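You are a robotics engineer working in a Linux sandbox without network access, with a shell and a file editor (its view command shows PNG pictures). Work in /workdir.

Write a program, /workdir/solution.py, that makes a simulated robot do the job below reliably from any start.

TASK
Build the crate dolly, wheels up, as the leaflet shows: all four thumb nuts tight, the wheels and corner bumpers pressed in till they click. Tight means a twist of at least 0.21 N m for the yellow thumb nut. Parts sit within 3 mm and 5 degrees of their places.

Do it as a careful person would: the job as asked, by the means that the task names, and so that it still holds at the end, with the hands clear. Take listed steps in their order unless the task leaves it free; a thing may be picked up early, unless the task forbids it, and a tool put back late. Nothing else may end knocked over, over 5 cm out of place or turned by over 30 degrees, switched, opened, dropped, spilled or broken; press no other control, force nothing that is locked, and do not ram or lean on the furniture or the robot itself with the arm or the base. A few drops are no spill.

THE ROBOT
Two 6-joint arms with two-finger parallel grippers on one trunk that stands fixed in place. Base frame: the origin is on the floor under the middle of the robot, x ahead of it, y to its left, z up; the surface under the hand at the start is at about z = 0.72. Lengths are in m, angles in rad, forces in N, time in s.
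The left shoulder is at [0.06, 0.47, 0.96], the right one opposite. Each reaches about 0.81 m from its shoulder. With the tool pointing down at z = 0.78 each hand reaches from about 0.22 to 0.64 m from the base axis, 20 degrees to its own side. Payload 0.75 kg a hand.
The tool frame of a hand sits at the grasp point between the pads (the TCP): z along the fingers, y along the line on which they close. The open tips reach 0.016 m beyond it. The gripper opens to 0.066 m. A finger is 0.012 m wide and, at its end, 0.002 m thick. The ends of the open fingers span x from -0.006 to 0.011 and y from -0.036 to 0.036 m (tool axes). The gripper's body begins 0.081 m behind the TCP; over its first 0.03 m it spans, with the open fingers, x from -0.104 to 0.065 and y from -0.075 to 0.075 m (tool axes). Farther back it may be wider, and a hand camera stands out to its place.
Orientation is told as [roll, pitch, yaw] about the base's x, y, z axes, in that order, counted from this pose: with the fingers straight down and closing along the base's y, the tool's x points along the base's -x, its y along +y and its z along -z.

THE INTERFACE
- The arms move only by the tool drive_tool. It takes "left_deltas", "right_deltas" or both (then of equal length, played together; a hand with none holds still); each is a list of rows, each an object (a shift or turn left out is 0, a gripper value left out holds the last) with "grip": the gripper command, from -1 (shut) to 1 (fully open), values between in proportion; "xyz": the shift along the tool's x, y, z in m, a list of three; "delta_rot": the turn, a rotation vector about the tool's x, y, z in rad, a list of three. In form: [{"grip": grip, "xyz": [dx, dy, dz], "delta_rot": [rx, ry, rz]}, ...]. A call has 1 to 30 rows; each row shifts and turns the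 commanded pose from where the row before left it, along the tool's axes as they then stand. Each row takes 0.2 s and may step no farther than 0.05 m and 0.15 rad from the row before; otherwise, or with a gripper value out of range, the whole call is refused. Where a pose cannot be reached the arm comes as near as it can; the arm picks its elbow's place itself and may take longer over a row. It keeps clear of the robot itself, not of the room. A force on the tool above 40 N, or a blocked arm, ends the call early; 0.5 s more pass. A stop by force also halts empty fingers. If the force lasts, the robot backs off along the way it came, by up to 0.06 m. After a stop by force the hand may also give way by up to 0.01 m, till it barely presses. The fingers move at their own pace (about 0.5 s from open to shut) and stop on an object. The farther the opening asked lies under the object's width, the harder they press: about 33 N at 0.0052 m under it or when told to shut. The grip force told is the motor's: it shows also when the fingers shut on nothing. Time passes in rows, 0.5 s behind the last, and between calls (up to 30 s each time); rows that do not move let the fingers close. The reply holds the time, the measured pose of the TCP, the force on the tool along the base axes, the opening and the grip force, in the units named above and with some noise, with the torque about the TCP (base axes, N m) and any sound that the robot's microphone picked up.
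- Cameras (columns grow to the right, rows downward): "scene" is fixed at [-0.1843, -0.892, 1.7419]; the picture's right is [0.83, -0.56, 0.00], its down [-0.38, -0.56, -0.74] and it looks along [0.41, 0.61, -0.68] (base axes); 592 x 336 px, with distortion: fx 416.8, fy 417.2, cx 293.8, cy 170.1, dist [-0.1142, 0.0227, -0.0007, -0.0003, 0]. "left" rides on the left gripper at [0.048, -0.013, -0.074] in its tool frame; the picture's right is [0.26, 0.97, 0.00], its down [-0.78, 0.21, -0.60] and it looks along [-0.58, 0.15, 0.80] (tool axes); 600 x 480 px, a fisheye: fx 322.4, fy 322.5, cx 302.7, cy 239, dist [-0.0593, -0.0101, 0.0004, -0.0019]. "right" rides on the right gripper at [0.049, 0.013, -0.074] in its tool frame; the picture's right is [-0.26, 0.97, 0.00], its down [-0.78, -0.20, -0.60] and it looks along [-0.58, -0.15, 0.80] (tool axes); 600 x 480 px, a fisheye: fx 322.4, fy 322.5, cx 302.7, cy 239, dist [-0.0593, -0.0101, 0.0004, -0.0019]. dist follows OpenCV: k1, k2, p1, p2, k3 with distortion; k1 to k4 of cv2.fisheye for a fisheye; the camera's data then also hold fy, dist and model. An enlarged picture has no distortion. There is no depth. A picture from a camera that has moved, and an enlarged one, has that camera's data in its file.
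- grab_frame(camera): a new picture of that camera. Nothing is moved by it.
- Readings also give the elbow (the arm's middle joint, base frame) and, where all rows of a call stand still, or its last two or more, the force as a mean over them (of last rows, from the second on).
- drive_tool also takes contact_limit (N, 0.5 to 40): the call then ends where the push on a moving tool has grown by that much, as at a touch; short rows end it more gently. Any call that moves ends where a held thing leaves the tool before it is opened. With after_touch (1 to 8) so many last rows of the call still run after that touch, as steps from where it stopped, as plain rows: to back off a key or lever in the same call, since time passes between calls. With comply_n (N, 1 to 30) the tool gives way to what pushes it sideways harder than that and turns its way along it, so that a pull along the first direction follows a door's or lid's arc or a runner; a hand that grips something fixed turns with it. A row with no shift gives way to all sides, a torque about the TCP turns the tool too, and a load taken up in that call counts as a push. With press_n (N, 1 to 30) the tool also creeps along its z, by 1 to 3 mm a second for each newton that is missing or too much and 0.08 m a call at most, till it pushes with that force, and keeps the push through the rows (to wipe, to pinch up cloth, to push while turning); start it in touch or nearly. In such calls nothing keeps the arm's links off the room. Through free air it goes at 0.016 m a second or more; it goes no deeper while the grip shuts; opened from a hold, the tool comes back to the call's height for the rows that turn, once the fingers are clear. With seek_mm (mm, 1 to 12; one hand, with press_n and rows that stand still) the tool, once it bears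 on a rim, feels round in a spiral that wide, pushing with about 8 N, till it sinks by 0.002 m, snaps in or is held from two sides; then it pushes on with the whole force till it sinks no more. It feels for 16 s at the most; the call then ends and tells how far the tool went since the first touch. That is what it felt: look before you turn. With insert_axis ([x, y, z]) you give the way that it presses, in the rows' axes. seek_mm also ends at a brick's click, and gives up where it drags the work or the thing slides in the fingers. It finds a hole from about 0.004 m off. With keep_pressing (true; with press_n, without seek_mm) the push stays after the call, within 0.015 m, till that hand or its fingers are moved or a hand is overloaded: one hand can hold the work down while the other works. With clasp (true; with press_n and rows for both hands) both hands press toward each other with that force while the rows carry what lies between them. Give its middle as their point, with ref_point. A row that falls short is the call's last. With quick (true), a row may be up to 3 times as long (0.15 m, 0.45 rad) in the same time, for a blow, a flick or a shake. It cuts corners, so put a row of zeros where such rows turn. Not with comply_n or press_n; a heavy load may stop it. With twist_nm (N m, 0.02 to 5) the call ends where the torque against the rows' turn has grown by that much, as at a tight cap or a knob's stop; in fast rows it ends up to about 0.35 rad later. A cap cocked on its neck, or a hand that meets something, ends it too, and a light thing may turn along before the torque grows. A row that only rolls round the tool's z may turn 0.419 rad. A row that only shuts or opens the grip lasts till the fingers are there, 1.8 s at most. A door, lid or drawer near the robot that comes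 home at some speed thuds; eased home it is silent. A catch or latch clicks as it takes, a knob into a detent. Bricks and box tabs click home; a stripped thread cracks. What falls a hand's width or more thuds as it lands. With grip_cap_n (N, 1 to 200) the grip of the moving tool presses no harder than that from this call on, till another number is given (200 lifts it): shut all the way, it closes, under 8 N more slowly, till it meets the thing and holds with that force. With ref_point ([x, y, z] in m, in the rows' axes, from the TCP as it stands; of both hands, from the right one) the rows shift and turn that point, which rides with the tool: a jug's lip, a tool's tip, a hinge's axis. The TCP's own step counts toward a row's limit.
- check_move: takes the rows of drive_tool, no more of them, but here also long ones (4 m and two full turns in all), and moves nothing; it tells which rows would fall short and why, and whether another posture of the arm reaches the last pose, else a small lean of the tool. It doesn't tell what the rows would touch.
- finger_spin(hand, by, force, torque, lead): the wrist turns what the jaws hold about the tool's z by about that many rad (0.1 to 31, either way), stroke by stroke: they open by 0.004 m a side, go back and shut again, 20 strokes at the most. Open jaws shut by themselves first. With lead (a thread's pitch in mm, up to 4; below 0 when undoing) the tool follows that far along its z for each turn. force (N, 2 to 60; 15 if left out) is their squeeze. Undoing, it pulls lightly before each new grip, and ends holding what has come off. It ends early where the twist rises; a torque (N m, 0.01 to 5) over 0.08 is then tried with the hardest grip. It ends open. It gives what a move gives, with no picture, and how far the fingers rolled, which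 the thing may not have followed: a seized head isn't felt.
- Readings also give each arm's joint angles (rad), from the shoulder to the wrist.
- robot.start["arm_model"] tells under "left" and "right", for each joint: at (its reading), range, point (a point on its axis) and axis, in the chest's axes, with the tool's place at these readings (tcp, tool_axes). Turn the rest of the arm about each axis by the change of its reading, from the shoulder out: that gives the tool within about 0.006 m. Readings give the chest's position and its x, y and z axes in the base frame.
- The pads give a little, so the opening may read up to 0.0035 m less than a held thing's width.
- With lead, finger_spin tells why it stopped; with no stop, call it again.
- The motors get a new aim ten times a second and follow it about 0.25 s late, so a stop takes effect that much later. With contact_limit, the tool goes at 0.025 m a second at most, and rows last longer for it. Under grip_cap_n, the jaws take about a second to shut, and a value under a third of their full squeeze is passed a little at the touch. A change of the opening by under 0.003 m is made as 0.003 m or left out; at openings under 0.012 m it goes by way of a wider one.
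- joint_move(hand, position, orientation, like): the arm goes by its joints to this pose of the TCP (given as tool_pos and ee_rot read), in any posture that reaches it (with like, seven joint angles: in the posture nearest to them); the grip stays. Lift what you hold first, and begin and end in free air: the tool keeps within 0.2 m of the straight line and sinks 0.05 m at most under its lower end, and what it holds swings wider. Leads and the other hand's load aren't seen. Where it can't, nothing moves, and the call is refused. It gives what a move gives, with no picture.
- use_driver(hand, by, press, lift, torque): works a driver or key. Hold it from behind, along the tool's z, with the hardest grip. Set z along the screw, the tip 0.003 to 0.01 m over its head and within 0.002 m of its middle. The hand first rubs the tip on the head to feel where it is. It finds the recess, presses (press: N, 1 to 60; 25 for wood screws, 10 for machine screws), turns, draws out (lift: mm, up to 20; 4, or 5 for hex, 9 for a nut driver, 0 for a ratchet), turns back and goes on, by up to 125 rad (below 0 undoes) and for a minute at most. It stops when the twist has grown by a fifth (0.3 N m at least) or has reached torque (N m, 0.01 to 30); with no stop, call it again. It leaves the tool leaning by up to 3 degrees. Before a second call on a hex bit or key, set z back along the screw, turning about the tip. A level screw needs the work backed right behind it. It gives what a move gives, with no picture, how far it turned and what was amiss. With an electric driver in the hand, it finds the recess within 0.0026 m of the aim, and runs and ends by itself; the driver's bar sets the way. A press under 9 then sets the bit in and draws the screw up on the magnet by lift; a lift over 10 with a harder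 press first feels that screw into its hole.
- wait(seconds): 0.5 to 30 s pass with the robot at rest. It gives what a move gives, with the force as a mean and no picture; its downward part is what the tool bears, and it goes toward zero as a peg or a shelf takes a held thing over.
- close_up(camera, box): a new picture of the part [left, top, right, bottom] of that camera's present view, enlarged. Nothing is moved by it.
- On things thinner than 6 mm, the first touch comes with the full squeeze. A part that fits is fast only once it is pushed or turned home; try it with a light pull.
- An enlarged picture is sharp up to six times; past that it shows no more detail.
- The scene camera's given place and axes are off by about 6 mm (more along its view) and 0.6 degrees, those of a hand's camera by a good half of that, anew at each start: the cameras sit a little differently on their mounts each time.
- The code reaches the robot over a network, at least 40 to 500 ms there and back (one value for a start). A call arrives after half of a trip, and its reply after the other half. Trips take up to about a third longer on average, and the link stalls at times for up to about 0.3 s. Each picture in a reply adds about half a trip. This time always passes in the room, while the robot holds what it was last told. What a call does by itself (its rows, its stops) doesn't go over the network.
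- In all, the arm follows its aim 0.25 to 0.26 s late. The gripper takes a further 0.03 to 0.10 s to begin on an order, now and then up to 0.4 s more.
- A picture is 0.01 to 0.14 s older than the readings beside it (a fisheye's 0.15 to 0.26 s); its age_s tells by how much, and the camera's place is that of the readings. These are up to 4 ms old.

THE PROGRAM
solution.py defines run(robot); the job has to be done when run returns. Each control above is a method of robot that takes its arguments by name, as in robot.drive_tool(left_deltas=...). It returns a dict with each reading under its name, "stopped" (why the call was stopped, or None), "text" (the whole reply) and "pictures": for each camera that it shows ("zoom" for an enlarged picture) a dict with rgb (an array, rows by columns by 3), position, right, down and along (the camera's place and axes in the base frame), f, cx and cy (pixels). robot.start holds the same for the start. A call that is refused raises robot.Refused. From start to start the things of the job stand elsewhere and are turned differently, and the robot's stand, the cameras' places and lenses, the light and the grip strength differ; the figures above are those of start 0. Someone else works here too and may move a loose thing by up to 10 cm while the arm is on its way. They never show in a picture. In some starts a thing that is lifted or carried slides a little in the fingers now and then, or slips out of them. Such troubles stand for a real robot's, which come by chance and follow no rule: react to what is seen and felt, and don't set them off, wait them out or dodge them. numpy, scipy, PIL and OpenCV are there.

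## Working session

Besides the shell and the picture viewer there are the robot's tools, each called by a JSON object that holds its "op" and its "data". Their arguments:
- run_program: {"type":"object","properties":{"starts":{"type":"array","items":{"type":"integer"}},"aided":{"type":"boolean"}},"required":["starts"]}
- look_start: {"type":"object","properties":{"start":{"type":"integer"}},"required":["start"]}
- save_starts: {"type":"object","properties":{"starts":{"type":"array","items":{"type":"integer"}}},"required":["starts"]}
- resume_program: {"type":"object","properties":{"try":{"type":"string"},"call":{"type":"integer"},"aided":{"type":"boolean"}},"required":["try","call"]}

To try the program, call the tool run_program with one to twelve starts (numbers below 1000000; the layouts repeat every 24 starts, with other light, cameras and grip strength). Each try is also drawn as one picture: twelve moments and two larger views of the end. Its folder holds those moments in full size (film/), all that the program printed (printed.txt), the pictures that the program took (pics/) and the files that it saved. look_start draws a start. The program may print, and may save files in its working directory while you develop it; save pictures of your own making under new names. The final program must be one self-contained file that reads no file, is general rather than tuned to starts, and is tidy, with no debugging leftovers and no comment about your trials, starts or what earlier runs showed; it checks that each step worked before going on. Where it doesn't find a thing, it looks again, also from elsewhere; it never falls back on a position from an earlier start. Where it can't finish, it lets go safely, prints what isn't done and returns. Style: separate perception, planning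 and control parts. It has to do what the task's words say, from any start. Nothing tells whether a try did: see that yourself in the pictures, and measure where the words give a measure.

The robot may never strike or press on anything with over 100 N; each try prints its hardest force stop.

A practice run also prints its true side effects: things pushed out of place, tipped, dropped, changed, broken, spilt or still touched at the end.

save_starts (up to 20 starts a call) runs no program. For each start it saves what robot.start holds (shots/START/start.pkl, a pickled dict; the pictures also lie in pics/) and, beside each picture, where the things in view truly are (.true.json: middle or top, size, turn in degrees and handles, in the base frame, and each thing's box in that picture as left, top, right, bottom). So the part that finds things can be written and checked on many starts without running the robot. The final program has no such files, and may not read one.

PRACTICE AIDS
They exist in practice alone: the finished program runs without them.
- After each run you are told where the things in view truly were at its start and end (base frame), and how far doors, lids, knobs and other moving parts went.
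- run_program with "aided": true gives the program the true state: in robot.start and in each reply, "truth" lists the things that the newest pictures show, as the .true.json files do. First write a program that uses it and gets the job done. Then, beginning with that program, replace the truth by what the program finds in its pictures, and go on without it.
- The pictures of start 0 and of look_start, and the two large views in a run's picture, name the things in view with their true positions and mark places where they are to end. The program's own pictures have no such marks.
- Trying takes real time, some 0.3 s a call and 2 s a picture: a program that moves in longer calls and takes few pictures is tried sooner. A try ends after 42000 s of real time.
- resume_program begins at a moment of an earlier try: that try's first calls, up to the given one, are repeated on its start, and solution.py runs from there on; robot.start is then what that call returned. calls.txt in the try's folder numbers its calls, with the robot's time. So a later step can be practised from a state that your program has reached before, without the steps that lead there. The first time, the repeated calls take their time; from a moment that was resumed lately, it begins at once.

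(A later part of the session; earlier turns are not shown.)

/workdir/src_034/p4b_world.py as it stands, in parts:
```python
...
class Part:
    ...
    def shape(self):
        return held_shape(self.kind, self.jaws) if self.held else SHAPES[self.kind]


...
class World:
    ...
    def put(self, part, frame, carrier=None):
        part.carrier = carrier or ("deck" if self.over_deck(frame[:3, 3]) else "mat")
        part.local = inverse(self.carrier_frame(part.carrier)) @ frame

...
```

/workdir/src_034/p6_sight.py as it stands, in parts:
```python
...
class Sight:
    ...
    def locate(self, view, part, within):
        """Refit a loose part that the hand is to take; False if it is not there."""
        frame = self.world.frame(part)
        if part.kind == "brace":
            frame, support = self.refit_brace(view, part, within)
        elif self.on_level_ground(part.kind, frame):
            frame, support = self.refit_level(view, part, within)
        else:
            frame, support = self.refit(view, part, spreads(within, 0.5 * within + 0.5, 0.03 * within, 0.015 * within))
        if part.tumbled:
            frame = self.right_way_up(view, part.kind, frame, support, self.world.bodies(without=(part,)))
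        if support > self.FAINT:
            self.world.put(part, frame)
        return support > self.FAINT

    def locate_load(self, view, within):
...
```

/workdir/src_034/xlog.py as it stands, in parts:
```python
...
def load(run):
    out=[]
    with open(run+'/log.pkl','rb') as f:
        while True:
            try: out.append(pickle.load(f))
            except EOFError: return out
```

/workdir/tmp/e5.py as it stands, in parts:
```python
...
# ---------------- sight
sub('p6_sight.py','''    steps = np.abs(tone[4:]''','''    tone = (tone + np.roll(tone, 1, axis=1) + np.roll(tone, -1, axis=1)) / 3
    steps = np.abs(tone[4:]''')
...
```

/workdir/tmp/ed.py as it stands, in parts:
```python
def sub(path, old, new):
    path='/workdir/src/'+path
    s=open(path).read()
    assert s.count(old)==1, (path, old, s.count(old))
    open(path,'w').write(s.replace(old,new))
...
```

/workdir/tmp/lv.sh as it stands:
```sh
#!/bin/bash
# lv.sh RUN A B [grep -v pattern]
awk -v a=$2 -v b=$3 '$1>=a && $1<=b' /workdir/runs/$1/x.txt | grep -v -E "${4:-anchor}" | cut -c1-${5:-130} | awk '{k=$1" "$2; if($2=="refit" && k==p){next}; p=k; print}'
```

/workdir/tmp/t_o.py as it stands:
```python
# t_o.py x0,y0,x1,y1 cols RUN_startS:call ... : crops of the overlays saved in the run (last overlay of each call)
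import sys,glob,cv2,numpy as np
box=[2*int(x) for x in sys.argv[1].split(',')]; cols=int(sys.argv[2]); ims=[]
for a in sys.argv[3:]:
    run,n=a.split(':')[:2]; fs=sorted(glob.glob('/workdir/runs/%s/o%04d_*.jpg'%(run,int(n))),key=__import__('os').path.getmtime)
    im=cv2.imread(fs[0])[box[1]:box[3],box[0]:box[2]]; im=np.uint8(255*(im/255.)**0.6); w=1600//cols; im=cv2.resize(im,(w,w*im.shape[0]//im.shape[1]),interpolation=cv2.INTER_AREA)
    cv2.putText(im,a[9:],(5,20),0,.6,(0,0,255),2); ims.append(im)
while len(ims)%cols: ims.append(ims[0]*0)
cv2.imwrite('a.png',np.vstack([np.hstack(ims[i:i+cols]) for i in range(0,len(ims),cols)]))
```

```bash
cd /workdir/tmp; bash lv.sh 034_start138 36 262 'anchor (deck|mat) [01]|CHECKPOINT' 190 | head -150
```

```text
36   refit wheel 0.55 71 [ 0.3 -0.6 -0.6 -2.2 10.4  1.6]
36 SEARCH fork 0
37 go left 15 [550.5 208.3 868.8] lean 0 q [-4.9  8.2  9.3 -0.2 14.1 -2.8] miss [ 0.5  2.2 -1.5  0.3  4.3  0.9]
38   hint [621.  344.5 737.8]
39 go left 4 [510.8 188.9 868.8] lean 0 q [-5.5  7.2 11.2 -0.3 13.2 -3.1] miss [ 0.1 -0.  -0.3 -1.1 -2.5  1.4]
41 go left 7 [608.9 193.1 863.1] lean 10 q [-4.8  9.7  6.7  0.2 13.5 -2.9] miss [ 1.3 -1.5 -0.7 -2.3 -5.3 -3.8]
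42   refit fork 0.44 186 [ -1.2  -0.8   0.7  12.6 -10.8 -13.5]
43 go left 8 [601.8 358.  852.5] lean 0 q [-1.9  8.3  9.6 -0.3 13.7 -1.2] miss [-2.4 -2.  -1.2  2.3  0.7 -1.1]
44   refit fork 0.50 186 [ 0.7  0.8 -0.1 -8.9 12.5 15.2]
44 ADMIT fork 0.50 [617.9 331.3 726.1] tilt 0 []
45 go left 6 [548.2 385.5 852.5] lean 0 q [-1.7  6.1 13.7 -0.3 11.8 -1.1] miss [ 0.   0.8  0.2 -0.1 -3.5  5. ]
46   refit wheel 0.67 96 [ 0.2 -0.  -0.1 -0.3 -2.  -2.7]
46   hint [437.  482.8 737.9]
47 go left 6 [656.  388.1 837.8] lean 20 q [-1.4  7.8 11.5  0.1  8.8 -1.2] miss [-0.4  0.8  0.2 -3.3 -3.8 -0.3]
48   refit wheel 0.66 154 [-0.3 -0.2  0.  -0.1  1.6  2.6]
48   hint [665.2 334.  737.8]
49 go left 5 [624.5 350.  847. ] lean 10 q [-2.1  7.9 10.8 -0.1 11.2 -1.4] miss [-0.4  0.6 -0.2  0.3  2.6  6.7]
50   refit wheel 0.68 120 [-0.4 -0.2  0.4  2.9 -2.7 -3. ]
51 go left 15 [305.  500.  955.7] lean 0 q [ 1.2 -3.  22.5 -0.2 12.1  0.8] miss [-1.1 -0.4  0.8 -3.7  2.7 -1.9]
52 go right 20 [569.1 -66.2 841.4] lean 30 q [ 7.1  8.8 10.  -2.2  8.5  5.9] miss [ 0.9 -0.4 -0.2  2.5  1.2  0.5]
53   refit wheel 0.72 94 [-0.  -0.2  0.2 15.9  0.5 -4.1]
53   hint [ 553.  -178.1  737.8]
54 go right 7 [527.2 -74.8 865. ] lean 10 q [ 7.   9.5  7.1  0.  13.7  4.2] miss [ 0.8 -0.8 -0.2 -5.1  0.9 -4.5]
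55   refit fork 0.58 198 [-0.1  0.8 -0.4 -2.7 -5.6 -8.5]
56 go right 4 [487.8 -56.  865. ] lean 10 q [ 7.7  8.6  8.7 -0.1 13.1  4.7] miss [ 1.7 -1.5 -0.4  3.6 -2.3 -5. ]
57   refit fork 0.59 188 [-0.7  0.5  0.7  0.2  4.5 -3.2]
57   hint [ 609.  -183.2  737.8]
58 go right 19 [ 305.  -500.   955.7] lean 0 q [-1.4 -3.2 22.6  0.6 12.5 -0.8] miss [ 0.2 -1.3 -1.3  2.9  1.8  2. ]
59 go left 13 [310.9 191.  852.5] lean 0 q [-8.3  2.6 19.6 -0.3  9.4 -4.5] miss [ 0.2 -1.3  0.4 -1.2 -3.  -4.7]
60   refit brace 0.77 285 [-0.  -0.8  0.2  6.6 -1.7  4.9]
60 ADMIT fork 0.43 [402.9 471.2 727.4] tilt 1 []
60   hint [289.  204.4 731.8]
60 STEP carry left brace [-135.6  171.8   10. ] grip 6 cost 1.8 to near
62 go left 17 [410.  262.9 799.3] lean 8 q [-4.7  4.2 19.4 -2.   7.3 11.8] miss [-0.1 -0.3 -0.6  0.6  2.1  4.4]
63   refit brace 0.81 242 [ 0.7  0.1 -0.4 -4.6  2.1 -3.1]
65   refit brace 0.73 267 [-0.  -0.4 -0.3 -3.4  1.9 -0.7]
68   at grip [-0.1  0.1 -0.4 -0.1 -1.3 -1.1]
69   gripped 39.60 32.90
71 go left 13 [521.2  91.2 805.5] lean 8 q [-6.4 10.2  7.9 -1.4 12.8  9.1] miss [ 2.  -2.5  6.1 -6.9 -9.5  1.7]
73   refit brace 0.68 237 [ 0.1 -0.3  0.3 -3.3 -8.4 -1.2]
75   refit brace 0.73 237 [ 0.1  0.1  0.3  2.8 -3.9  0. ]
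81   lined up [-0.9 -0.8 -0.2 -2.3  1.8  1.7]
82   lower 20.50 lag 5.98 [-2.   2.4  5.9]
83   refit brace 0.67 234 [ 0.  -0.1 -0.2 -0.4 -0.3  0.8]
83   down [ 2.5 26.   7.6] [-2.   2.4  5.9]
83   MISS 0 offset [0. 0. 0.] drift [-0. -0. -0.] landing [ 2.4 -0.8 26. ]
85   refit brace 0.73 241 [-0.1 -0.4 -0.2 -0.5 -2.3 -0.5]
89   lined up [ 0.4  0.1 -0.2  1.5 -2.5  0.9]
90   lower 20.50 lag 5.81 [-7.6  5.6  5. ]
91   refit brace 0.71 242 [ 0.  -0.  -0.   2.4  1.   0.2]
91   down [ 0.9 26.1  3.8] [-7.6  5.6  5. ]
91   MISS 1 offset [-0.5  0.5  0. ] drift [ 1.  -0.3  0. ] landing [ 0.2  0.9 26.1]
93   refit brace 0.66 241 [  0.    0.1   0.   -0.4 -11.2  -0. ]
94   lined up [-0.   0.1 -2.   0.9 -2.4 -3.8]
95   lower 20.50 lag 2.43 [ 2.1 -1.8  1.3]
96   lower 12.67 lag 2.56 [ 2.7 -1.7  0.9]
97   lower 4.83 lag 3.10 [ 1.8 -1.8  1.3]
98   lower -3.00 lag 4.51 [-13.4   9.8   4.7]
99   refit brace 0.81 224 [-0.1  1.4  0.1 -3.  10.5 -0.2]
99   down [ 1.4  1.7 16.6] [-13.4   9.8   4.7]
102   refit brace 0.89 236 [-0.1  0.7  0.3 -3.6 -0.5  0.4]
102   verify brace near [0.7 0.3 3.7]
102 STEP carry left nut [-193.8  135.4   -7.4] grip 0 cost 0.0 to ('mat', array([ 60., 330.,   0.]))
104 go left 20 [357.2 207.8 782.2] lean 1 q [ -7.1   4.8  19.   -0.3   7.9 -10.1] miss [-1.9  0.3 -2.5  3.5  4.4  0.1]
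105   refit nut 0.54 78 [ 0.   0.6 -1.3 -0.7  0.2 -1.3]
107   refit nut 0.56 93 [ 0.2 -0.9 -0.5 -1.6  0.7 -0. ]
109   at grip [ 0.7  0.7 -0.1  0.6  4.4  5.5]
110   gripped 28.40 32.30
112 go left 13 [608.7 402.  790.1] lean 0 q [-1.2  9.  10.4 -0.3 12.1  1. ] miss [-0.4 -0.5 -0.6  0.4 -0.2  0.2]
113   refit nut 0.72 74 [-0.1  0.3  0.9  5.9 33.7 -0.1]
119   refit nut 0.60 80 [-0.8  0.4 -0.1 -0.6  0.7 -2.6]
119 STEP carry left brace [-135.6 -171.7   10.6] grip 8 cost 2.8 to ('deck', array([-12.,  40.,   4.]))
121 go left 20 [412.1 -75.4 801.3] lean 24 q [-9.2 10.6  7.6 -3.1 10.1  7.2] miss [ 1.7  1.   0.1 -1.1  0.7  1. ]
122   refit brace 0.71 212 [ 0.9  0.4 -0.  -1.6 -1.9 -3.6]
124   refit brace 0.67 232 [ 0.   0.7  0.3 -0.5 -0.9 -0.1]
128   at grip [ 1.5 -0.8  2.2 -6.4 -8.3  4.5]
129   gripped 39.60 33.20
131 go left 12 [576.2 139.9 808.6] lean 24 q [-4.4 10.   8.4 -4.3 11.6 12.2] miss [-0.7 -4.2  2.6 -5.1 -7.4 -3.2]
133   refit brace 0.63 223 [ 0.4 -0.1  0.5 -5.5  2.7  7. ]
139   refit brace 0.79 212 [ 0.3  0.2 -3.5  2.3  3.4  4. ]
139 STEP Shift(station=(-0.094, -0.011), pitch=8)
140 go left 18 [305.  500.  955.7] lean 0 q [ 1.2 -3.  22.4 -0.2 12.1  0.8] miss [-1.8  1.6 -2.2 -1.5  9.6  2.1]
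142 go left 14 [477.6 260.5 805. ] lean 8 q [-4.9  5.4 17.   0.7  8.  -6. ] miss [ 0.7 -0.1 -1.3 -3.1  2.6 -0.5]
152 go right 17 [ 480.1 -114.1  805.3] lean 8 q [ 7.1  7.9 12.1 -0.5 10.9  8.1] miss [ 0.2  0.7 -0.   2.  -4.4 -0.4]
159   pegs [11.2, 11.2]
160   lead [40.5 -0.1] [(array([ 3. ,  0.9,  6.6, -0.8, -7.9, -0.9]), array([-9.7,  3.9, -1.1])), (array([ 2.9,  0.1,  6.4,  2.8, -5.3, -2.8]), array([-13.2,  -9.2,  -2.5]))]
161   lead [-91.1 -11.9] [(array([ 0.5,  0.8,  4.8,  0.8, -3.6, -3.4]), array([  8.1,  -7.8, -11.6])), (array([-0.8,  0.9,  5. ,  4.9, -3.7,  0.9]), array([ 8.9, 11.4, -9.7]))]
162   lead [-93.6 -11. ] [(array([-0.1,  1. ,  4.4,  1. , -3.6, -5.4]), array([  7.9,  -7.6, -11.5])), (array([-0.9,  1. ,  4.2,  6.5, -1.9, -0.2]), array([ 9.7, 10.9, -9.2]))]
163   lead [-93.5 -10.6] [(array([ 0.9, -0. , -0.4, -3. , -2. , -7.4]), array([-2.8,  0.7, 10.7])), (array([ 1.6, -0.2, -0.5,  7.4, -8.2,  2.4]), array([-1.2,  0.4,  9.3]))]
168   deck at [ 1.9 -0.6  0.3 -2.8  6.3 -3.5] from [-93.6 -11. ]
168 STEP carry left brace [-8.5 39.4  4.9] grip 7 cost 0.7 to far
170 go right 16 [ 305.  -500.   955.7] lean 0 q [-1.4 -3.1 22.7  0.6 12.3 -0.8] miss [ 0.2 -0.7  1.9  4.1 -0.8 -2.1]
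171 go left 20 [447.5 122.2 814.9] lean 16 q [-6.4  6.6 14.5 -3.2  9.1 10.5] miss [ 0.6  1.   1.8 -7.  -2.1 -3.1]
172   refit brace 0.33 254 [10.1  2.9  0.1  7.   0.9 -7.5]
174   refit brace 0.37 252 [ 2.4  0.1 -1.1 -2.8  4.8  4.3]
179 TROUBLE something is in the way of the hand 
179 STEP carry left brace [ 4.1 42.4  4.4] grip 8 cost 1.6 to far
180 go left 4 [459.8 127.2 815.1] lean 24 q [-5.7  6.5 15.  -5.2  8.6 12.6] miss [ 0.5 -0.5 -1.2 -1.7  1.6  2. ]
181   refit brace 0.38 212 [0.3 0.4 1.  0.3 0.4 0.3]
183   refit brace 0.37 233 [-0.4 -0.4 -1.3 -6.4  6.4 -2.2]
188 TROUBLE something is in the way of the hand 
188 STEP carry left brace [ 4.  42.4  4.2] grip 3 cost 2.6 to far
189 go left 4 [459.9 104.2 815.1] lean 25 q [-6.   7.  14.2 -5.1  8.8 12.1] miss [ 2.7 -0.6  1.7 -3.9 -5.2  3.2]
190   refit brace 0.38 194 [ 0.3 -3.9  0.9  0.9  5.2  0.6]
192   refit brace 0.42 210 [-0.3 -0.3  0.   0.1  6.9 -0.7]
199 TROUBLE something is in the way of the hand 
199 STEP carry left brace [ 4.  38.2  5.1] grip 2 cost 2.6 to far
200 go left 5 [460.1  97.4 815.6] lean 17 q [-6.5  7.5 12.8 -3.3 10.1 10.2] miss [ 0.4 -0.2 -0.1 -0.3  3.3  2.6]
201   refit brace 0.21 204 [ 0.  -2.3 -0.  -4.7  4.9 11.1]
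201 TROUBLE the brace is no longer there 
201 SEARCH brace 0
203 go left 15 [444.1 116.2 872.8] lean 0 q [-7.4  6.7 11.8 -0.2 13.1 -4. ] miss [-1.5 -1.  -2.3 -1.  -0.5 -0.5]
204 ADMIT brace 0.66 [441.5  94.4 750.9] tilt 2 []
204 STEP None
205 go left 3 [433.1 110.1 854.8] lean 0 q [-7.7  6.8 12.3 -0.2 12.5 -4.2] miss [ 0.9  1.5 -2.5 -1.8  3.2 -1.8]
206 STEP carry left brace [-13.5  34.3   3.8] grip 6 cost 4.2 to far
208 go left 23 [445.6  74.5 813.9] lean 9 q [ -8.2  10.1   7.5   0.5  15.4 -26.4] miss [-0.1 -0.4 -2.   1.9 -1.7 -2.3]
209   refit brace 0.70 240 [ -0.4  -1.    3.3 -12.4   4.3  -2.8]
211   refit brace 0.70 261 [-0.  -0.1 -0.2  2.4  4.9  0.2]
216   at grip [-0.4 -0.   0.  -0.8 -0.2  2.9]
217   gripped 39.60 32.70
220 go left 35 [523.3  79.9 807.7] lean 9 q [-6.5 11.2  5.7 -1.7 14.2  9. ] miss [-0.1  0.9  0.5  1.5 -2.6 -1.5]
221   refit brace 0.67 244 [  0.3  -1.1  -0.2   3.  -27.2   2.9]
223   refit brace 0.70 241 [ -0.    1.3   0.   -2.8 -14.1  -0.3]
223 TROUBLE the brace has slid too far in the hand 
224 go left 10 [445.9 119.5 814.9] lean 9 q [-6.7  7.4 13.  -2.  11.1  9.4] miss [ 0.8 -1.1  3.6 -6.9 -6.   2.5]
226   refit brace 0.69 243 [ 0.  -0.1  0.2  3.  -8.   0.8]
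232   refit brace 0.79 250 [ 0.4 -0.8 -0.3  1.8 -1.9 -2.3]
232 STEP carry left brace [-11.6  39.6   5. ] grip 7 cost 2.3 to far
233 go left 4 [443.9 121.8 816.4] lean 16 q [-6.4  6.5 14.6 -3.3  9.2 10.5] miss [-1.   0.1 -2.1 -0.1  7.4 -4.4]
234   refit brace 0.80 229 [ 0.2  0.6  0.  -1.8 -1.4  0.1]
236   refit brace 0.78 248 [ 0.   0.1 -0.1 -0.1 -2.3 -1.9]
240   at grip [ 1.   0.8  0.7  2.1 -2.1  3.2]
241   gripped 39.60 33.00
243 go left 8 [523.4  81.9 807.9] lean 16 q [-6.1 10.   8.2 -2.8 12.2  9.9] miss [ 0.8 -1.8  2.8 -8.3 -2.6 -2.8]
244   refit brace 0.67 222 [ 0.3  0.   0.3 -2.9 -6.3  3.4]
246   refit brace 0.66 225 [-0.   0.  -0.   0.8 -6.4 -0.1]
247   lined up [ 0.4 -0.2  1.2 -5.3 -3.9  3.4]
248   lower 20.50 lag 3.53 [-6.9  4.7  5.2]
249   refit brace 0.61 228 [-0.  -0.1 -0.9 38.9 -0.  -1.8]
249   down [ 1.4 22.9 44.6] [-6.9  4.7  5.2]
249   MISS 0 offset [0. 0. 0.] drift [-0. -0. -0.] landing [ 1.2  0.7 22.9]
251   refit brace 0.63 222 [-0.   0.2 -0.3 13.4 -2.1 -2. ]
257   lined up [ 0.9  0.6  0.6  3.7 -0.4  2.5]
258   lower 20.50 lag 0.54 [-4.6  4.2  1.2]
259   lower 12.67 lag 1.77 [ 2.  -0.2  0.7]
260   lower 4.83 lag 1.06 [ 2.9 -1.6  1. ]
261   lower -3.00 lag 5.10 [-1.5  2.   6.9]
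262   refit brace 0.77 199 [ 0.   0.5  0.2  0.9  3.6 -0. ]
262   down [0.6 1.8 2.4] [-1.5  2.   6.9]
```

```bash
cd /workdir/tmp; python3 t_o.py 0,0,600,480 3 034_start138:139 034_start138:172 034_start138:174 034_start138:183 034_start138:192 034_start138:209; cat > t_sup.py <<'EOF'
import sys,glob,numpy as np
from collections import defaultdict
S=defaultdict(list)
for d in sorted(glob.glob('/workdir/runs/%s_*'%sys.argv[1])):
    cur=None
    for l in open(d+'/x.txt'):
        w=l.replace('[',' ').replace(']',' ').split()
        if len(w)<2: continue
        if w[1:3]==['STEP','carry']: cur=[w[4],d[-3:]+':'+w[0],[]]
        elif cur and w[1]=='refit': cur[2].append(float(w[3]))
        elif cur and w[1]=='gripped': S[cur[0]].append((cur[2],cur[1],'ok',w[2])); cur=None
        elif cur and w[1]=='TROUBLE': S[cur[0]].append((cur[2],cur[1],' '.join(w[2:8]))); cur=None
for k,v in S.items():
    v=[x for x in v if x[0]]
    v.sort(key=lambda x:min(x[0]))
    print(k,len(v),np.percentile([min(x[0]) for x in v if x[2]=='ok'],[1,5,25,50]).round(2))
    for x in v:
        if .29<=min(x[0])<{'brace':.58,'fork':.4,'nut':.42,'wheel':.45,'bumper':.5}[k]: print('   ',x)
EOF
python3 t_sup.py '0[23][3456]'; cat ../src/p3_view.py | sed -n '/^def fit_bodies/,$p'
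```

```text
brace 233 [0.34 0.48 0.71 0.76]
    ([0.37, 0.38, 0.29, 0.31], 't88:174', 'something is in the way of')
    ([0.33, 0.45, 0.4, 0.49], 't88:194', 'ok', '0.00')
    ([0.39, 0.38, 0.33, 0.34], 't88:263', 'ok', '0.00')
    ([0.33, 0.37], '138:168', 'something is in the way of')
    ([0.36, 0.42, 0.41, 0.44], 't88:162', 'ok', '0.00')
    ([0.43, 0.45, 0.36, 0.41], 't88:253', 'ok', '0.00')
    ([0.38, 0.37], '138:179', 'something is in the way of')
    ([0.38, 0.4, 0.48, 0.51], 't88:242', 'ok', '0.00')
    ([0.38, 0.42], '138:188', 'something is in the way of')
    ([0.44, 0.44, 0.39, 0.44], 't88:215', 'ok', '0.00')
    ([0.48, 0.49, 0.42, 0.47], 't88:205', 'ok', '0.00')
    ([0.42, 0.49], '115:192', 'ok', '0.00')
    ([0.79, 0.47], 't86:60', 'ok', '40.10')
    ([0.53, 0.53, 0.47, 0.55], 't88:224', 'ok', '0.00')
    ([0.52, 0.52, 0.47, 0.48], 't88:233', 'ok', '0.00')
    ([0.67, 0.5], '134:88', 'ok', '40.10')
    ([0.53, 0.52], 't79:193', 'ok', '42.80')
    ([0.67, 0.57], 't79:225', 'ok', '42.80')
    ([0.73, 0.57], '110:80', 'ok', '40.20')
fork 337 [0.42 0.45 0.49 0.52]
nut 297 [0.47 0.52 0.57 0.61]
wheel 307 [0.48 0.53 0.6  0.64]
    ([0.38, 0.58], '136:931', 'ok', '19.00')
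    ([0.44, 0.48], 't99:941', 'ok', '19.20')
bumper 378 [0.6  0.68 0.83 0.89]
    ([0.45, 0.37], '135:1173', 'ok', '33.50')
def fit_bodies(view, bodies, pivot, spread, others=(), search=True):
    """The rigid motion of the bodies that lays their outlines on the edges in the view."""
    spread = np.diag(spread) if np.ndim(spread) == 1 else spread
    starts = [np.zeros(6), *(search_motion(view, bodies, others, pivot, spread) if search else [])]
    fits = [refine_motion(view, bodies, others, pivot, spread, twist) for twist in starts]
    return max(fits, key=lambda fit: fit.support - 0.004 * np.square(np.linalg.solve(spread, fit.twist)).sum())
```

View /workdir/tmp/a.png

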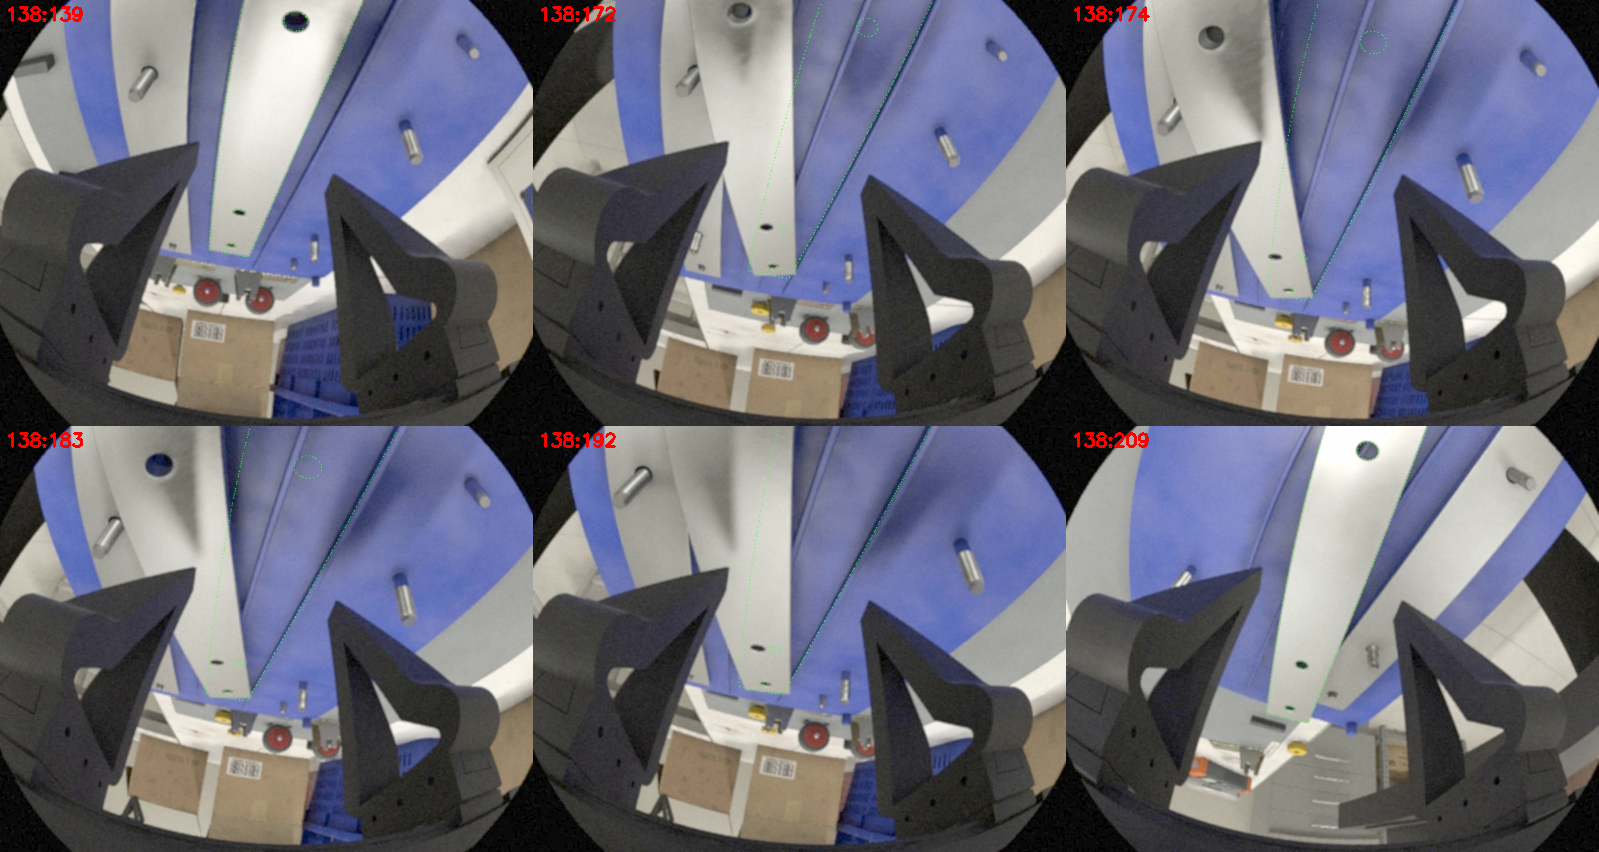

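```bash
cd /workdir/tmp; python3 - <<'EOF'
from ed import *
sub('p6_sight.py','''        """Refit a loose part that the hand is to take; False if it is not there."""
        frame = self.world.frame(part)
        if part.kind == "brace":
''','''        """Refit a loose part that the hand is to take; False if it is not there.

        A brace has to show plainly, as the deck's ribs fit much of its outline too.
        """
        frame, least = self.world.frame(part), self.PLAIN if part.kind == "brace" else self.FAINT
        if part.kind == "brace":
''')
sub('p6_sight.py','''        if support > self.FAINT:
            self.world.put(part, frame)
        return support > self.FAINT
''','''        if support > least:
            self.world.put(part, frame)
        return support > least
''')
EOF
bash lv.sh 034_start130 405 452 'CHECKPOINT|anchor mat [01]' 170 | head -90; echo; bash lv.sh 034_start135 375 452 'CHECKPOINT|anchor (deck|mat) [01]|refit' 150 | head -90
```

```text
405   turn -1.42 lag 7 twist 0.12 [-5.2 -7.6 12.1] 28.80 [1.9 1.5 2.6]
406   turn -1.12 lag 3 twist 0.01 [-5.6 -6.8 10.2] 28.80 [2.1 1.7 2.5]
407   turn -0.82 lag 1 twist -0.05 [ 1.7  4.3 12.3] 28.80 [2.  1.5 2.6]
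408   turn -0.52 lag 3 twist -0.01 [-0.2  0.2  9.6] 28.80 [2.5 1.5 2.7]
409   turn -0.22 lag 1 twist 0.02 [-0.5 -0.6  9.1] 28.80 [2.7 1.2 2.8]
410   turn 0.08 lag 1 twist -0.02 [-2.  -2.8 10.2] 28.80 [3.2 0.9 3.1]
411   turn 0.38 lag 3 twist -0.01 [ 2.4  5.6 10.7] 28.80 [3.1 0.7 3.5]
412   turn 0.68 lag 2 twist 0.03 [-6.3 -6.8  6.4] 28.80 [3.7 0.6 3.6]
413   turn 0.98 lag -2 twist 0.01 [-5.6 -7.6  5.8] 28.80 [3.6 0.1 3.7]
414   turn 1.28 lag 8 twist 0.01 [ 6.1 10.7  9.9] 28.80 [ 3.4 -0.1  4.2]
415   turn 1.58 lag 6 twist 0.03 [1.3 3.  6.2] 28.80 [ 3.3 -0.7  3.8]
416   turn 1.88 lag 2 twist 0.03 [3.3 4.3 6.5] 28.80 [ 2.9 -0.7  3.7]
417   turn 2.18 lag 1 twist 0.05 [-2.2 -1.4  5.6] 28.80 [ 2.4 -0.6  3.6]
418   turn 2.48 lag 6 twist 0.06 [-1.  -1.2  5.1] 28.80 [ 2.2 -0.6  3.4]
419   turn 2.70 lag 18 twist 0.20 [-0.2 -0.2  4.9] 28.80 [ 1.9 -0.6  3.6]
423   anchor deck 0.40 1182 [  0.6   0.7   0.   -0.5  -0.2 -14.9] 
423   refit nut 0.57 106 [-0.1  0.2 -1.  -0.7  5.1  0.3]
423   verify nut near left [0.2 0.4 5.1]
427   on nut 28.20 [ 1.3  0.3  0.2  1.1 -8.8 -2.5]
428   turn -2.62 lag 19 twist 0.19 [-2.2 -1.  12.1] 28.20 [ 1.4 -0.3  0.8]
429   turn -2.32 lag 46 twist 0.44 [ 5.4  6.9 13.9] 28.20 [ 0.4 -1.   1.7]
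430   anchor deck FAILED 0.35 1169
430   anchor deck FAILED 0.35 1178
431 TROUBLE the deck is not where it was 
434 go right 24 [ 305.  -500.   955.7] lean 0 q [-1.3 -3.1 22.7 -0.2 11.7 -1.6] miss [ 3.   1.6  3.3  0.7 -1.7  2.9]
435 go left 18 [449.8  50.7 905.9] lean 20 q [-9.   6.2 12.   2.2  9.9 -5.9] miss [ 1.7  1.1 -1.8  0.6 -0.4  2.7]
436   regain 0.48 1107 [ -2.8  -3.2  -1.   -1.3   3.3 -57.1]
436   anchor deck 0.47 1102 [-0.  -0.   0.   0.1 -0.1 -0. ] 
436 STEP fasten right nut near left cost 2.0
437 go left 18 [305.  500.  955.7] lean 0 q [ 1.1 -2.9 22.3  0.2 11.8  1.1] miss [-0.3  1.  -0.4  2.3  4.1 -0.6]
439 go right 26 [389.5 -26.5 826. ] lean 3 q [  9.2   8.9   9.5   0.2  13.3 -27.4] miss [ 0.1  0.3  0.1 -1.6 -3.2  5.5]
440   anchor deck 0.50 1194 [-0.8  3.2  0.1  0.8 -5.2 -1.5] 
440   refit nut 0.74 83 [-0.9  0.5  0.8  1.7  4.1 -0.2]
440   verify nut near left [1.1 1.1 4.5]
442   anchor deck 0.42 1245 [-0.3  0.9  0.8 -2.3  1.6  5.8] 
442   refit nut 0.66 100 [-0.3  0.2 -0.9  0.3  6.3  0.2]
442   verify nut near left [0.4 0.2 6.3]
448   on nut 28.80 [-1.  -0.4 -1.5  0.3  1.3 -0.2]
449   turn -2.62 lag 22 twist 0.14 [ 6.2  9.1 12.8] 28.80 [-0.2 -0.4  0.5]
450   turn -2.54 lag 12 twist 0.10 [ 6.9  7.7 13. ] 28.80 [-0.3 -0.2  1.6]
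451   turn -2.24 lag 46 twist 0.42 [-5.1 -7.3  9.4] 28.20 [-1.1  0.1  2.6]
452   anchor deck 0.42 1115 [  0.1  -0.2   0.3  -2.9 -23.1   2.4] doubt 4
452   turned 5.92

375   turn 1.20 lag 7 twist 0.05 [-10.   -9.9   6.8] 28.80 [ 2.  -0.7  2. ]
376   turn 1.50 lag 3 twist -0.02 [-7.4 -7.1  6.7] 28.80 [ 1.9 -1.   1.9]
377   turn 1.80 lag 5 twist 0.04 [-8.3 -8.3  5.4] 28.80 [ 1.4 -1.3  2.1]
378   turn 2.10 lag 5 twist 0.05 [7.3 7.1 6.9] 28.80 [ 1.2 -1.5  2.3]
379   turn 2.40 lag 11 twist 0.15 [4.4 4.4 8.3] 28.80 [ 0.6 -1.6  2.3]
380   turn 2.70 lag 25 twist 0.26 [9.6 8.  7.4] 28.20 [ 0.3 -1.   2.7]
381   turn 2.70 lag 24 twist 0.21 [8.6 8.6 7.2] 28.20 [ 0.4 -1.   2.7]
385   verify nut far right [0.3 2.3 7.1]
389   on nut 28.80 [-0.3  0.1 -0.9  0.2 -3.7  2.1]
390   free -1.98 [ -2.    2.5  -0.5   6.2   2.6 -30.8] [12.5  9.9  3. ] 0.37
391   turn -1.90 lag 28 twist 0.24 [-4.1 -6.6  9.4] 28.80 [-2.5  3.  -0.3]
392   turn -1.82 lag 22 twist 0.19 [-1.6 -3.9  8.1] 28.80 [-2.3  3.4 -0. ]
393   turn -1.74 lag 17 twist 0.19 [ 2.  -0.5  9. ] 28.20 [-2.3  4.   1.3]
394   turn -1.44 lag 32 twist 0.28 [-1.  -3.3 10.2] 28.50 [-2.7  6.9  2.1]
395   turn -1.36 lag 18 twist 0.20 [-14.3 -16.6   8.8] 27.90 [-3.5  8.2  2. ]
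396   turn -1.28 lag 27 twist 0.30 [-14.7 -17.    9.3] 27.60 [-4.2  9.   2. ]
397   turn -1.20 lag 32 twist 0.39 [-14.8 -17.4   8. ] 27.90 [-4.8  9.5  2.3]
398   turn -1.12 lag 17 twist 0.23 [-4.5 -7.9  8.5] 26.70 [-6.   9.9  2.4]
398   SLIPPED
403   verify nut far right [0.3 1.2 5.4]
407   on nut 28.50 [-0.3  0.2 -0.6  0.4  0.2  0.4]
408   turn -2.62 lag 43 twist 0.41 [-12.3 -13.4   7.9] 28.50 [-1.1  0.3 -0.6]
409   turn -2.54 lag 42 twist 0.36 [-0.4 -2.6  7.4] 28.80 [-1.7  0.3 -0.4]
410   turn -2.46 lag 30 twist 0.26 [10.4  8.1  9.5] 28.80 [-2.2  0.4  0.1]
411   turn -2.38 lag 17 twist 0.17 [10.9  9.4  8.6] 28.80 [-2.7  0.8  1.1]
412   turn -2.30 lag 7 twist 0.19 [4.5 2.1 6.5] 28.50 [-1.9  1.1  1.1]
413   turn -2.00 lag 41 twist 0.35 [13.7  9.8  7.3] 28.80 [-3.7  3.2  2. ]
414   turn -1.92 lag 16 twist 0.20 [-1.6 -3.6  3.9] 28.50 [-4.8  4.6  2. ]
415   turn -1.84 lag 21 twist 0.21 [-3.  -5.6  4.7] 28.20 [-5.2  5.7  1.9]
416   turn -1.76 lag 36 twist 0.33 [-11.4 -12.7   2.4] 27.90 [-5.5  6.8  1.8]
417   turn -1.68 lag 36 twist 0.33 [12.2  7.4  6.7] 27.90 [-6.1  8.   2. ]
418   turn -1.60 lag 11 twist 0.10 [-2.  -5.5  6.8] 27.00 [-7.1  9.6  2.1]
418   SLIPPED
422   verify nut far right [0.2 1.9 9.8]
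423   helper 11.20 [ 0.  -0.7  7.1] [ 1.   2.8  0.1  5.3  4.4 37.8]
425 TROUBLE the far right nut does not run home 
425 STEP fasten right nut far right cost 2.0
426 go left 14 [305.  500.  955.7] lean 0 q [ 1.  -3.  22.4  0.5 12.2  1.2] miss [-0.7 -0.  -1.4 -0.3  6.3  2. ]
427 go right 3 [480.4 -68.  823. ] lean 3 q [  7.6  10.8   5.9   0.   15.4 -27. ] miss [-1.5  0.2 -0.2 -1.3  3.9 -2.2]
428 go left 14 [299.2 185.5 814.3] lean 6 q [ -9.4   3.3  20.4   1.8   7.5 -10.6] miss [-0.5  0.2  1.3 -3.8 -0.6  1.6]
436   steadied 11.20 [-3.8  4.2  7.9]
437   verify nut far right [0.6 1.2 3.4]
439   verify nut far right [0.1 1.3 3.4]
445   on nut 28.20 [-0.9  0.2 -1.9  1.3  0.6 -3.8]
446   turn -2.62 lag 59 twist 0.58 [-5.5 -6.3 10.3] 28.20 [-1.8  0.6 -0.8]
449   verify nut far right [0.5 0.2 5.3]
449   helper 11.20 [-3.   3.1  8.9] [-0.2  2.4 -1.8  1.9 -2.9  8.8]
451 STEP carry left nut [-195.2  312.7   -6.2] grip 7 cost 0.4 to far left
```

```bash
cd /workdir; for d in runs/034_*; do echo "${d: -3} $(grep -h ' lead ' $d/x.txt | tail -3 | awk '{printf "%s %s %s | ", $3,$4,$5}' | sed 's/\[(array[^|]*//g') $(grep -h 'deck at' $d/x.txt | tail -1)"; done; grep -n "is_handle" src/*.py; sed -n '/^class Seat/,/^class World/p' src/p4b_world.py; sed -n '/def stages/,/^$/p' src/p4b_world.py
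```

```text
130 [34.9 -1. ] | [40.4 -1.6] | [42.1 0.6] |  1246   deck at [ 1.   1.   0.  -1.2 -3.7 -0.1] from [40.4 -1.6]
131 [35.1 -1.8] | [38.6 -1.7] | [38.5 -0.4] |  1174   deck at [ 0.2 -1.9 -1.  -1.8 -6.2 -4.9] from [38.6 -1.7]
132 [35.5 2. ] | [39.3 1.2] | [39.1 1.7] |  1081   deck at [-0.1 -1.   0.  -1.2 -1.2 -5.4] from [39.3  1.2]
133 [31.9 -2.4] | [40.5 -0.9] | [38.6 0.7] |  1079   deck at [-1.2  2.   0.2 -1.2 -0.2  3.3] from [40.5 -0.9]
134 [34.5 1.4] | [40.7 -0. ] | [40.9 -0.6] |  1374   deck at [ 0.4 -0.7  0.1 -2.2 -0.7 -1.5] from [40.7 -0. ]
135 [35. 1.] | [40.2 0.9] | [38.8 -0.2] |  1139   deck at [ 0.4 -0.2 -0.1 -2.7 -0.1  0.5] from [40.2  0.9]
136 [37.2 -2.2] | [39.7 0.1] | [39.7 1. ] |  1200   deck at [-0.4 -0.6  0.3 -0.7 -0.6 -4.9] from [39.7  0.1]
137 [35.1 1.5] | [40.3 -0.8] | [40.6 1.5] |  1151   deck at [ 0.7  0.5 -0.1 -1.1 -0.3 -3.8] from [40.3 -0.8]
138 [36.4 0.6] | [39.5 1. ] | [39.4 -0.5] |  1348   deck at [ 0.8 -0.5 -0.7 -1.2 -6.   7.5] from [39.5  1. ]
139 [37.3 -2.2] | [39.8 -1.6] | [40.5 0.6] |  1198   deck at [ 2.6  1.9  0.3 -1.5 -1.6 -3.8] from [39.8 -1.6]
140 [35.9 0.1] | [39.8 0. ] | [42.9 -0.3] |  1100   deck at [  4.1  -2.1  -0.2  -1.9  -3.5 -10.4] from [39.8  0. ]
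141 [35.4 -2.1] | [39.6 -0.8] | [41.7 0.6] |  1146   deck at [ 1.   1.7 -0.4 -1.9 -3.8  7. ] from [39.6 -0.8]
src/p4b_world.py:37:        self.is_handle = kind == "bumper" and local[0, 3] < 0
src/p4b_world.py:138:        stages = [[seat for seat in self.seats if (seat.kind, seat.is_handle, seat.done) == (kind, last, False)]
src/p8_plan.py:147:    if seat.is_handle:
class Seat:
    """A place on the deck for a part."""

    carrier = "deck"

    def __init__(self, kind, name, local):
        self.kind, self.name, self.local = kind, name, local
        self.part, self.done, self.leeway, self.silent_presses = None, False, 0.0, 0
        self.is_handle = kind == "bumper" and local[0, 3] < 0

    def __str__(self):
        return f"{self.name} {self.kind}"

    def misfit(self, local):
        """How far a part at this pose on the deck is from the seat: sideways, upwards, and in angle."""
        shift, axes = local[:3, 3] - self.local[:3, 3], self.local[:3, :3].T @ local[:3, :3]
        lean, yaw = angle_between(axes[:, 2], EZ), math.atan2(axes[1, 0], axes[0, 0])
        lean = min(lean, math.pi - lean) if self.kind == "wheel" else lean
        yaw = {"brace": wrapped(yaw, math.pi), "fork": yaw}.get(self.kind, 0)
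        return math.hypot(*shift[:2]), shift[2], math.hypot(lean, yaw)

    def holds(self, local, slack=1.0):
        """Whether a part at this pose is on the seat, if not yet fastened."""
        aside, rise, angle = self.misfit(local)
        return max(aside, -rise) < 3 * MM * slack and rise < UNFASTENED[self.kind] + 2.5 * MM and angle < 0.12 * slack


def make_seats():
    rows = {1: "far", -1: "near"}
    seats = [Seat("brace", rows[sx], pose((sx * ROW, 0, 0))) for sx in rows]
    for sx, sy in CORNERS:
        name = rows[sx] + (" left" if sy > 0 else " right")
        fork = Seat("fork", name, pose((sx * ROW, sy * PIN, BRACE_THICKNESS), about_z((1 - sy) * math.pi / 2)))
        seats += [fork,
                  Seat("nut", name, pose((sx * ROW, sy * STUD, BRACE_THICKNESS + PLATE_THICKNESS))),
                  Seat("wheel", name, fork.local @ pose((0, 0, AXLE_HEIGHT), Z_TO_X)),
                  Seat("bumper", name, pose((sx * PEG_X, sy * PEG_Y, 0)))]
    return seats


class World:
    def stages(self):
        """The open seats in the leaflet's order; last come the near pegs, by which the deck is moved."""
        stages = [[seat for seat in self.seats if (seat.kind, seat.is_handle, seat.done) == (kind, last, False)]
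                  for kind in KINDS for last in (False, True)]
        return [seats for seats in stages if seats]
```

```bash
cd /workdir/tmp; python3 -c "
import cv2,numpy as np
a=cv2.imread('/workdir/runs/026_start112/film.png')[600:]
b=cv2.imread('/workdir/start0/pics/000_scene.png'); print(a.shape,b.shape)
b=cv2.resize(b,(a.shape[1],int(b.shape[0]*a.shape[1]/b.shape[1])))
cv2.imwrite('a.png',np.vstack([a,b]))"; python3 -c "
import json,glob
for f in sorted(glob.glob('/workdir/shots/0/pics/*.true.json'))[:1]:
    j=json.load(open(f)); print(json.dumps(j)[:1200])"
```

```text
(400, 1280, 3) (336, 592, 3)
{"time_s": 0.0, "things": [{"name": "dolly brace", "centre": [0.307, 0.142, 0.74], "size": [0.31, 0.04, 0.008], "yaw": -90.0, "tilt": 0, "foot_top_z": [0.736, 0.744], "box": [200, 25, 494, 143]}, {"name": "dolly brace", "centre": [0.307, -0.202, 0.74], "size": [0.31, 0.04, 0.008], "yaw": -90.0, "tilt": 0, "foot_top_z": [0.736, 0.744], "box": [-15, -43, 211, 135]}, {"name": "wheel fork", "centre": [0.415, 0.228, 0.747], "size": [0.033, 0.097, 0.042], "yaw": -90.0, "tilt": 0, "foot_top_z": [0.726, 0.768], "box": [371, 140, 439, 219]}, {"name": "wheel fork", "centre": [0.542, 0.228, 0.747], "size": [0.033, 0.097, 0.042], "yaw": -90.0, "tilt": 0, "foot_top_z": [0.726, 0.768], "box": [341, 232, 393, 290]}, {"name": "wheel fork", "centre": [0.415, -0.288, 0.747], "size": [0.033, 0.097, 0.042], "yaw": -90.0, "tilt": 0, "foot_top_z": [0.726, 0.768], "box": [0, 73, 62, 166]}, {"name": "wheel fork", "centre": [0.542, -0.288, 0.747], "size": [0.033, 0.097, 0.042], "yaw": -90.0, "tilt": 0, "foot_top_z": [0.726, 0.768], "box": [17, 163, 48, 193]}, {"name": "yellow thumb nut", "centre": [0.249, 0.135, 0.728], "size": [0.03, 0.03, 0.016], "yaw": 79.0, "tilt": 0, "foot_top_z": [0.72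, 0.736], "box"
```

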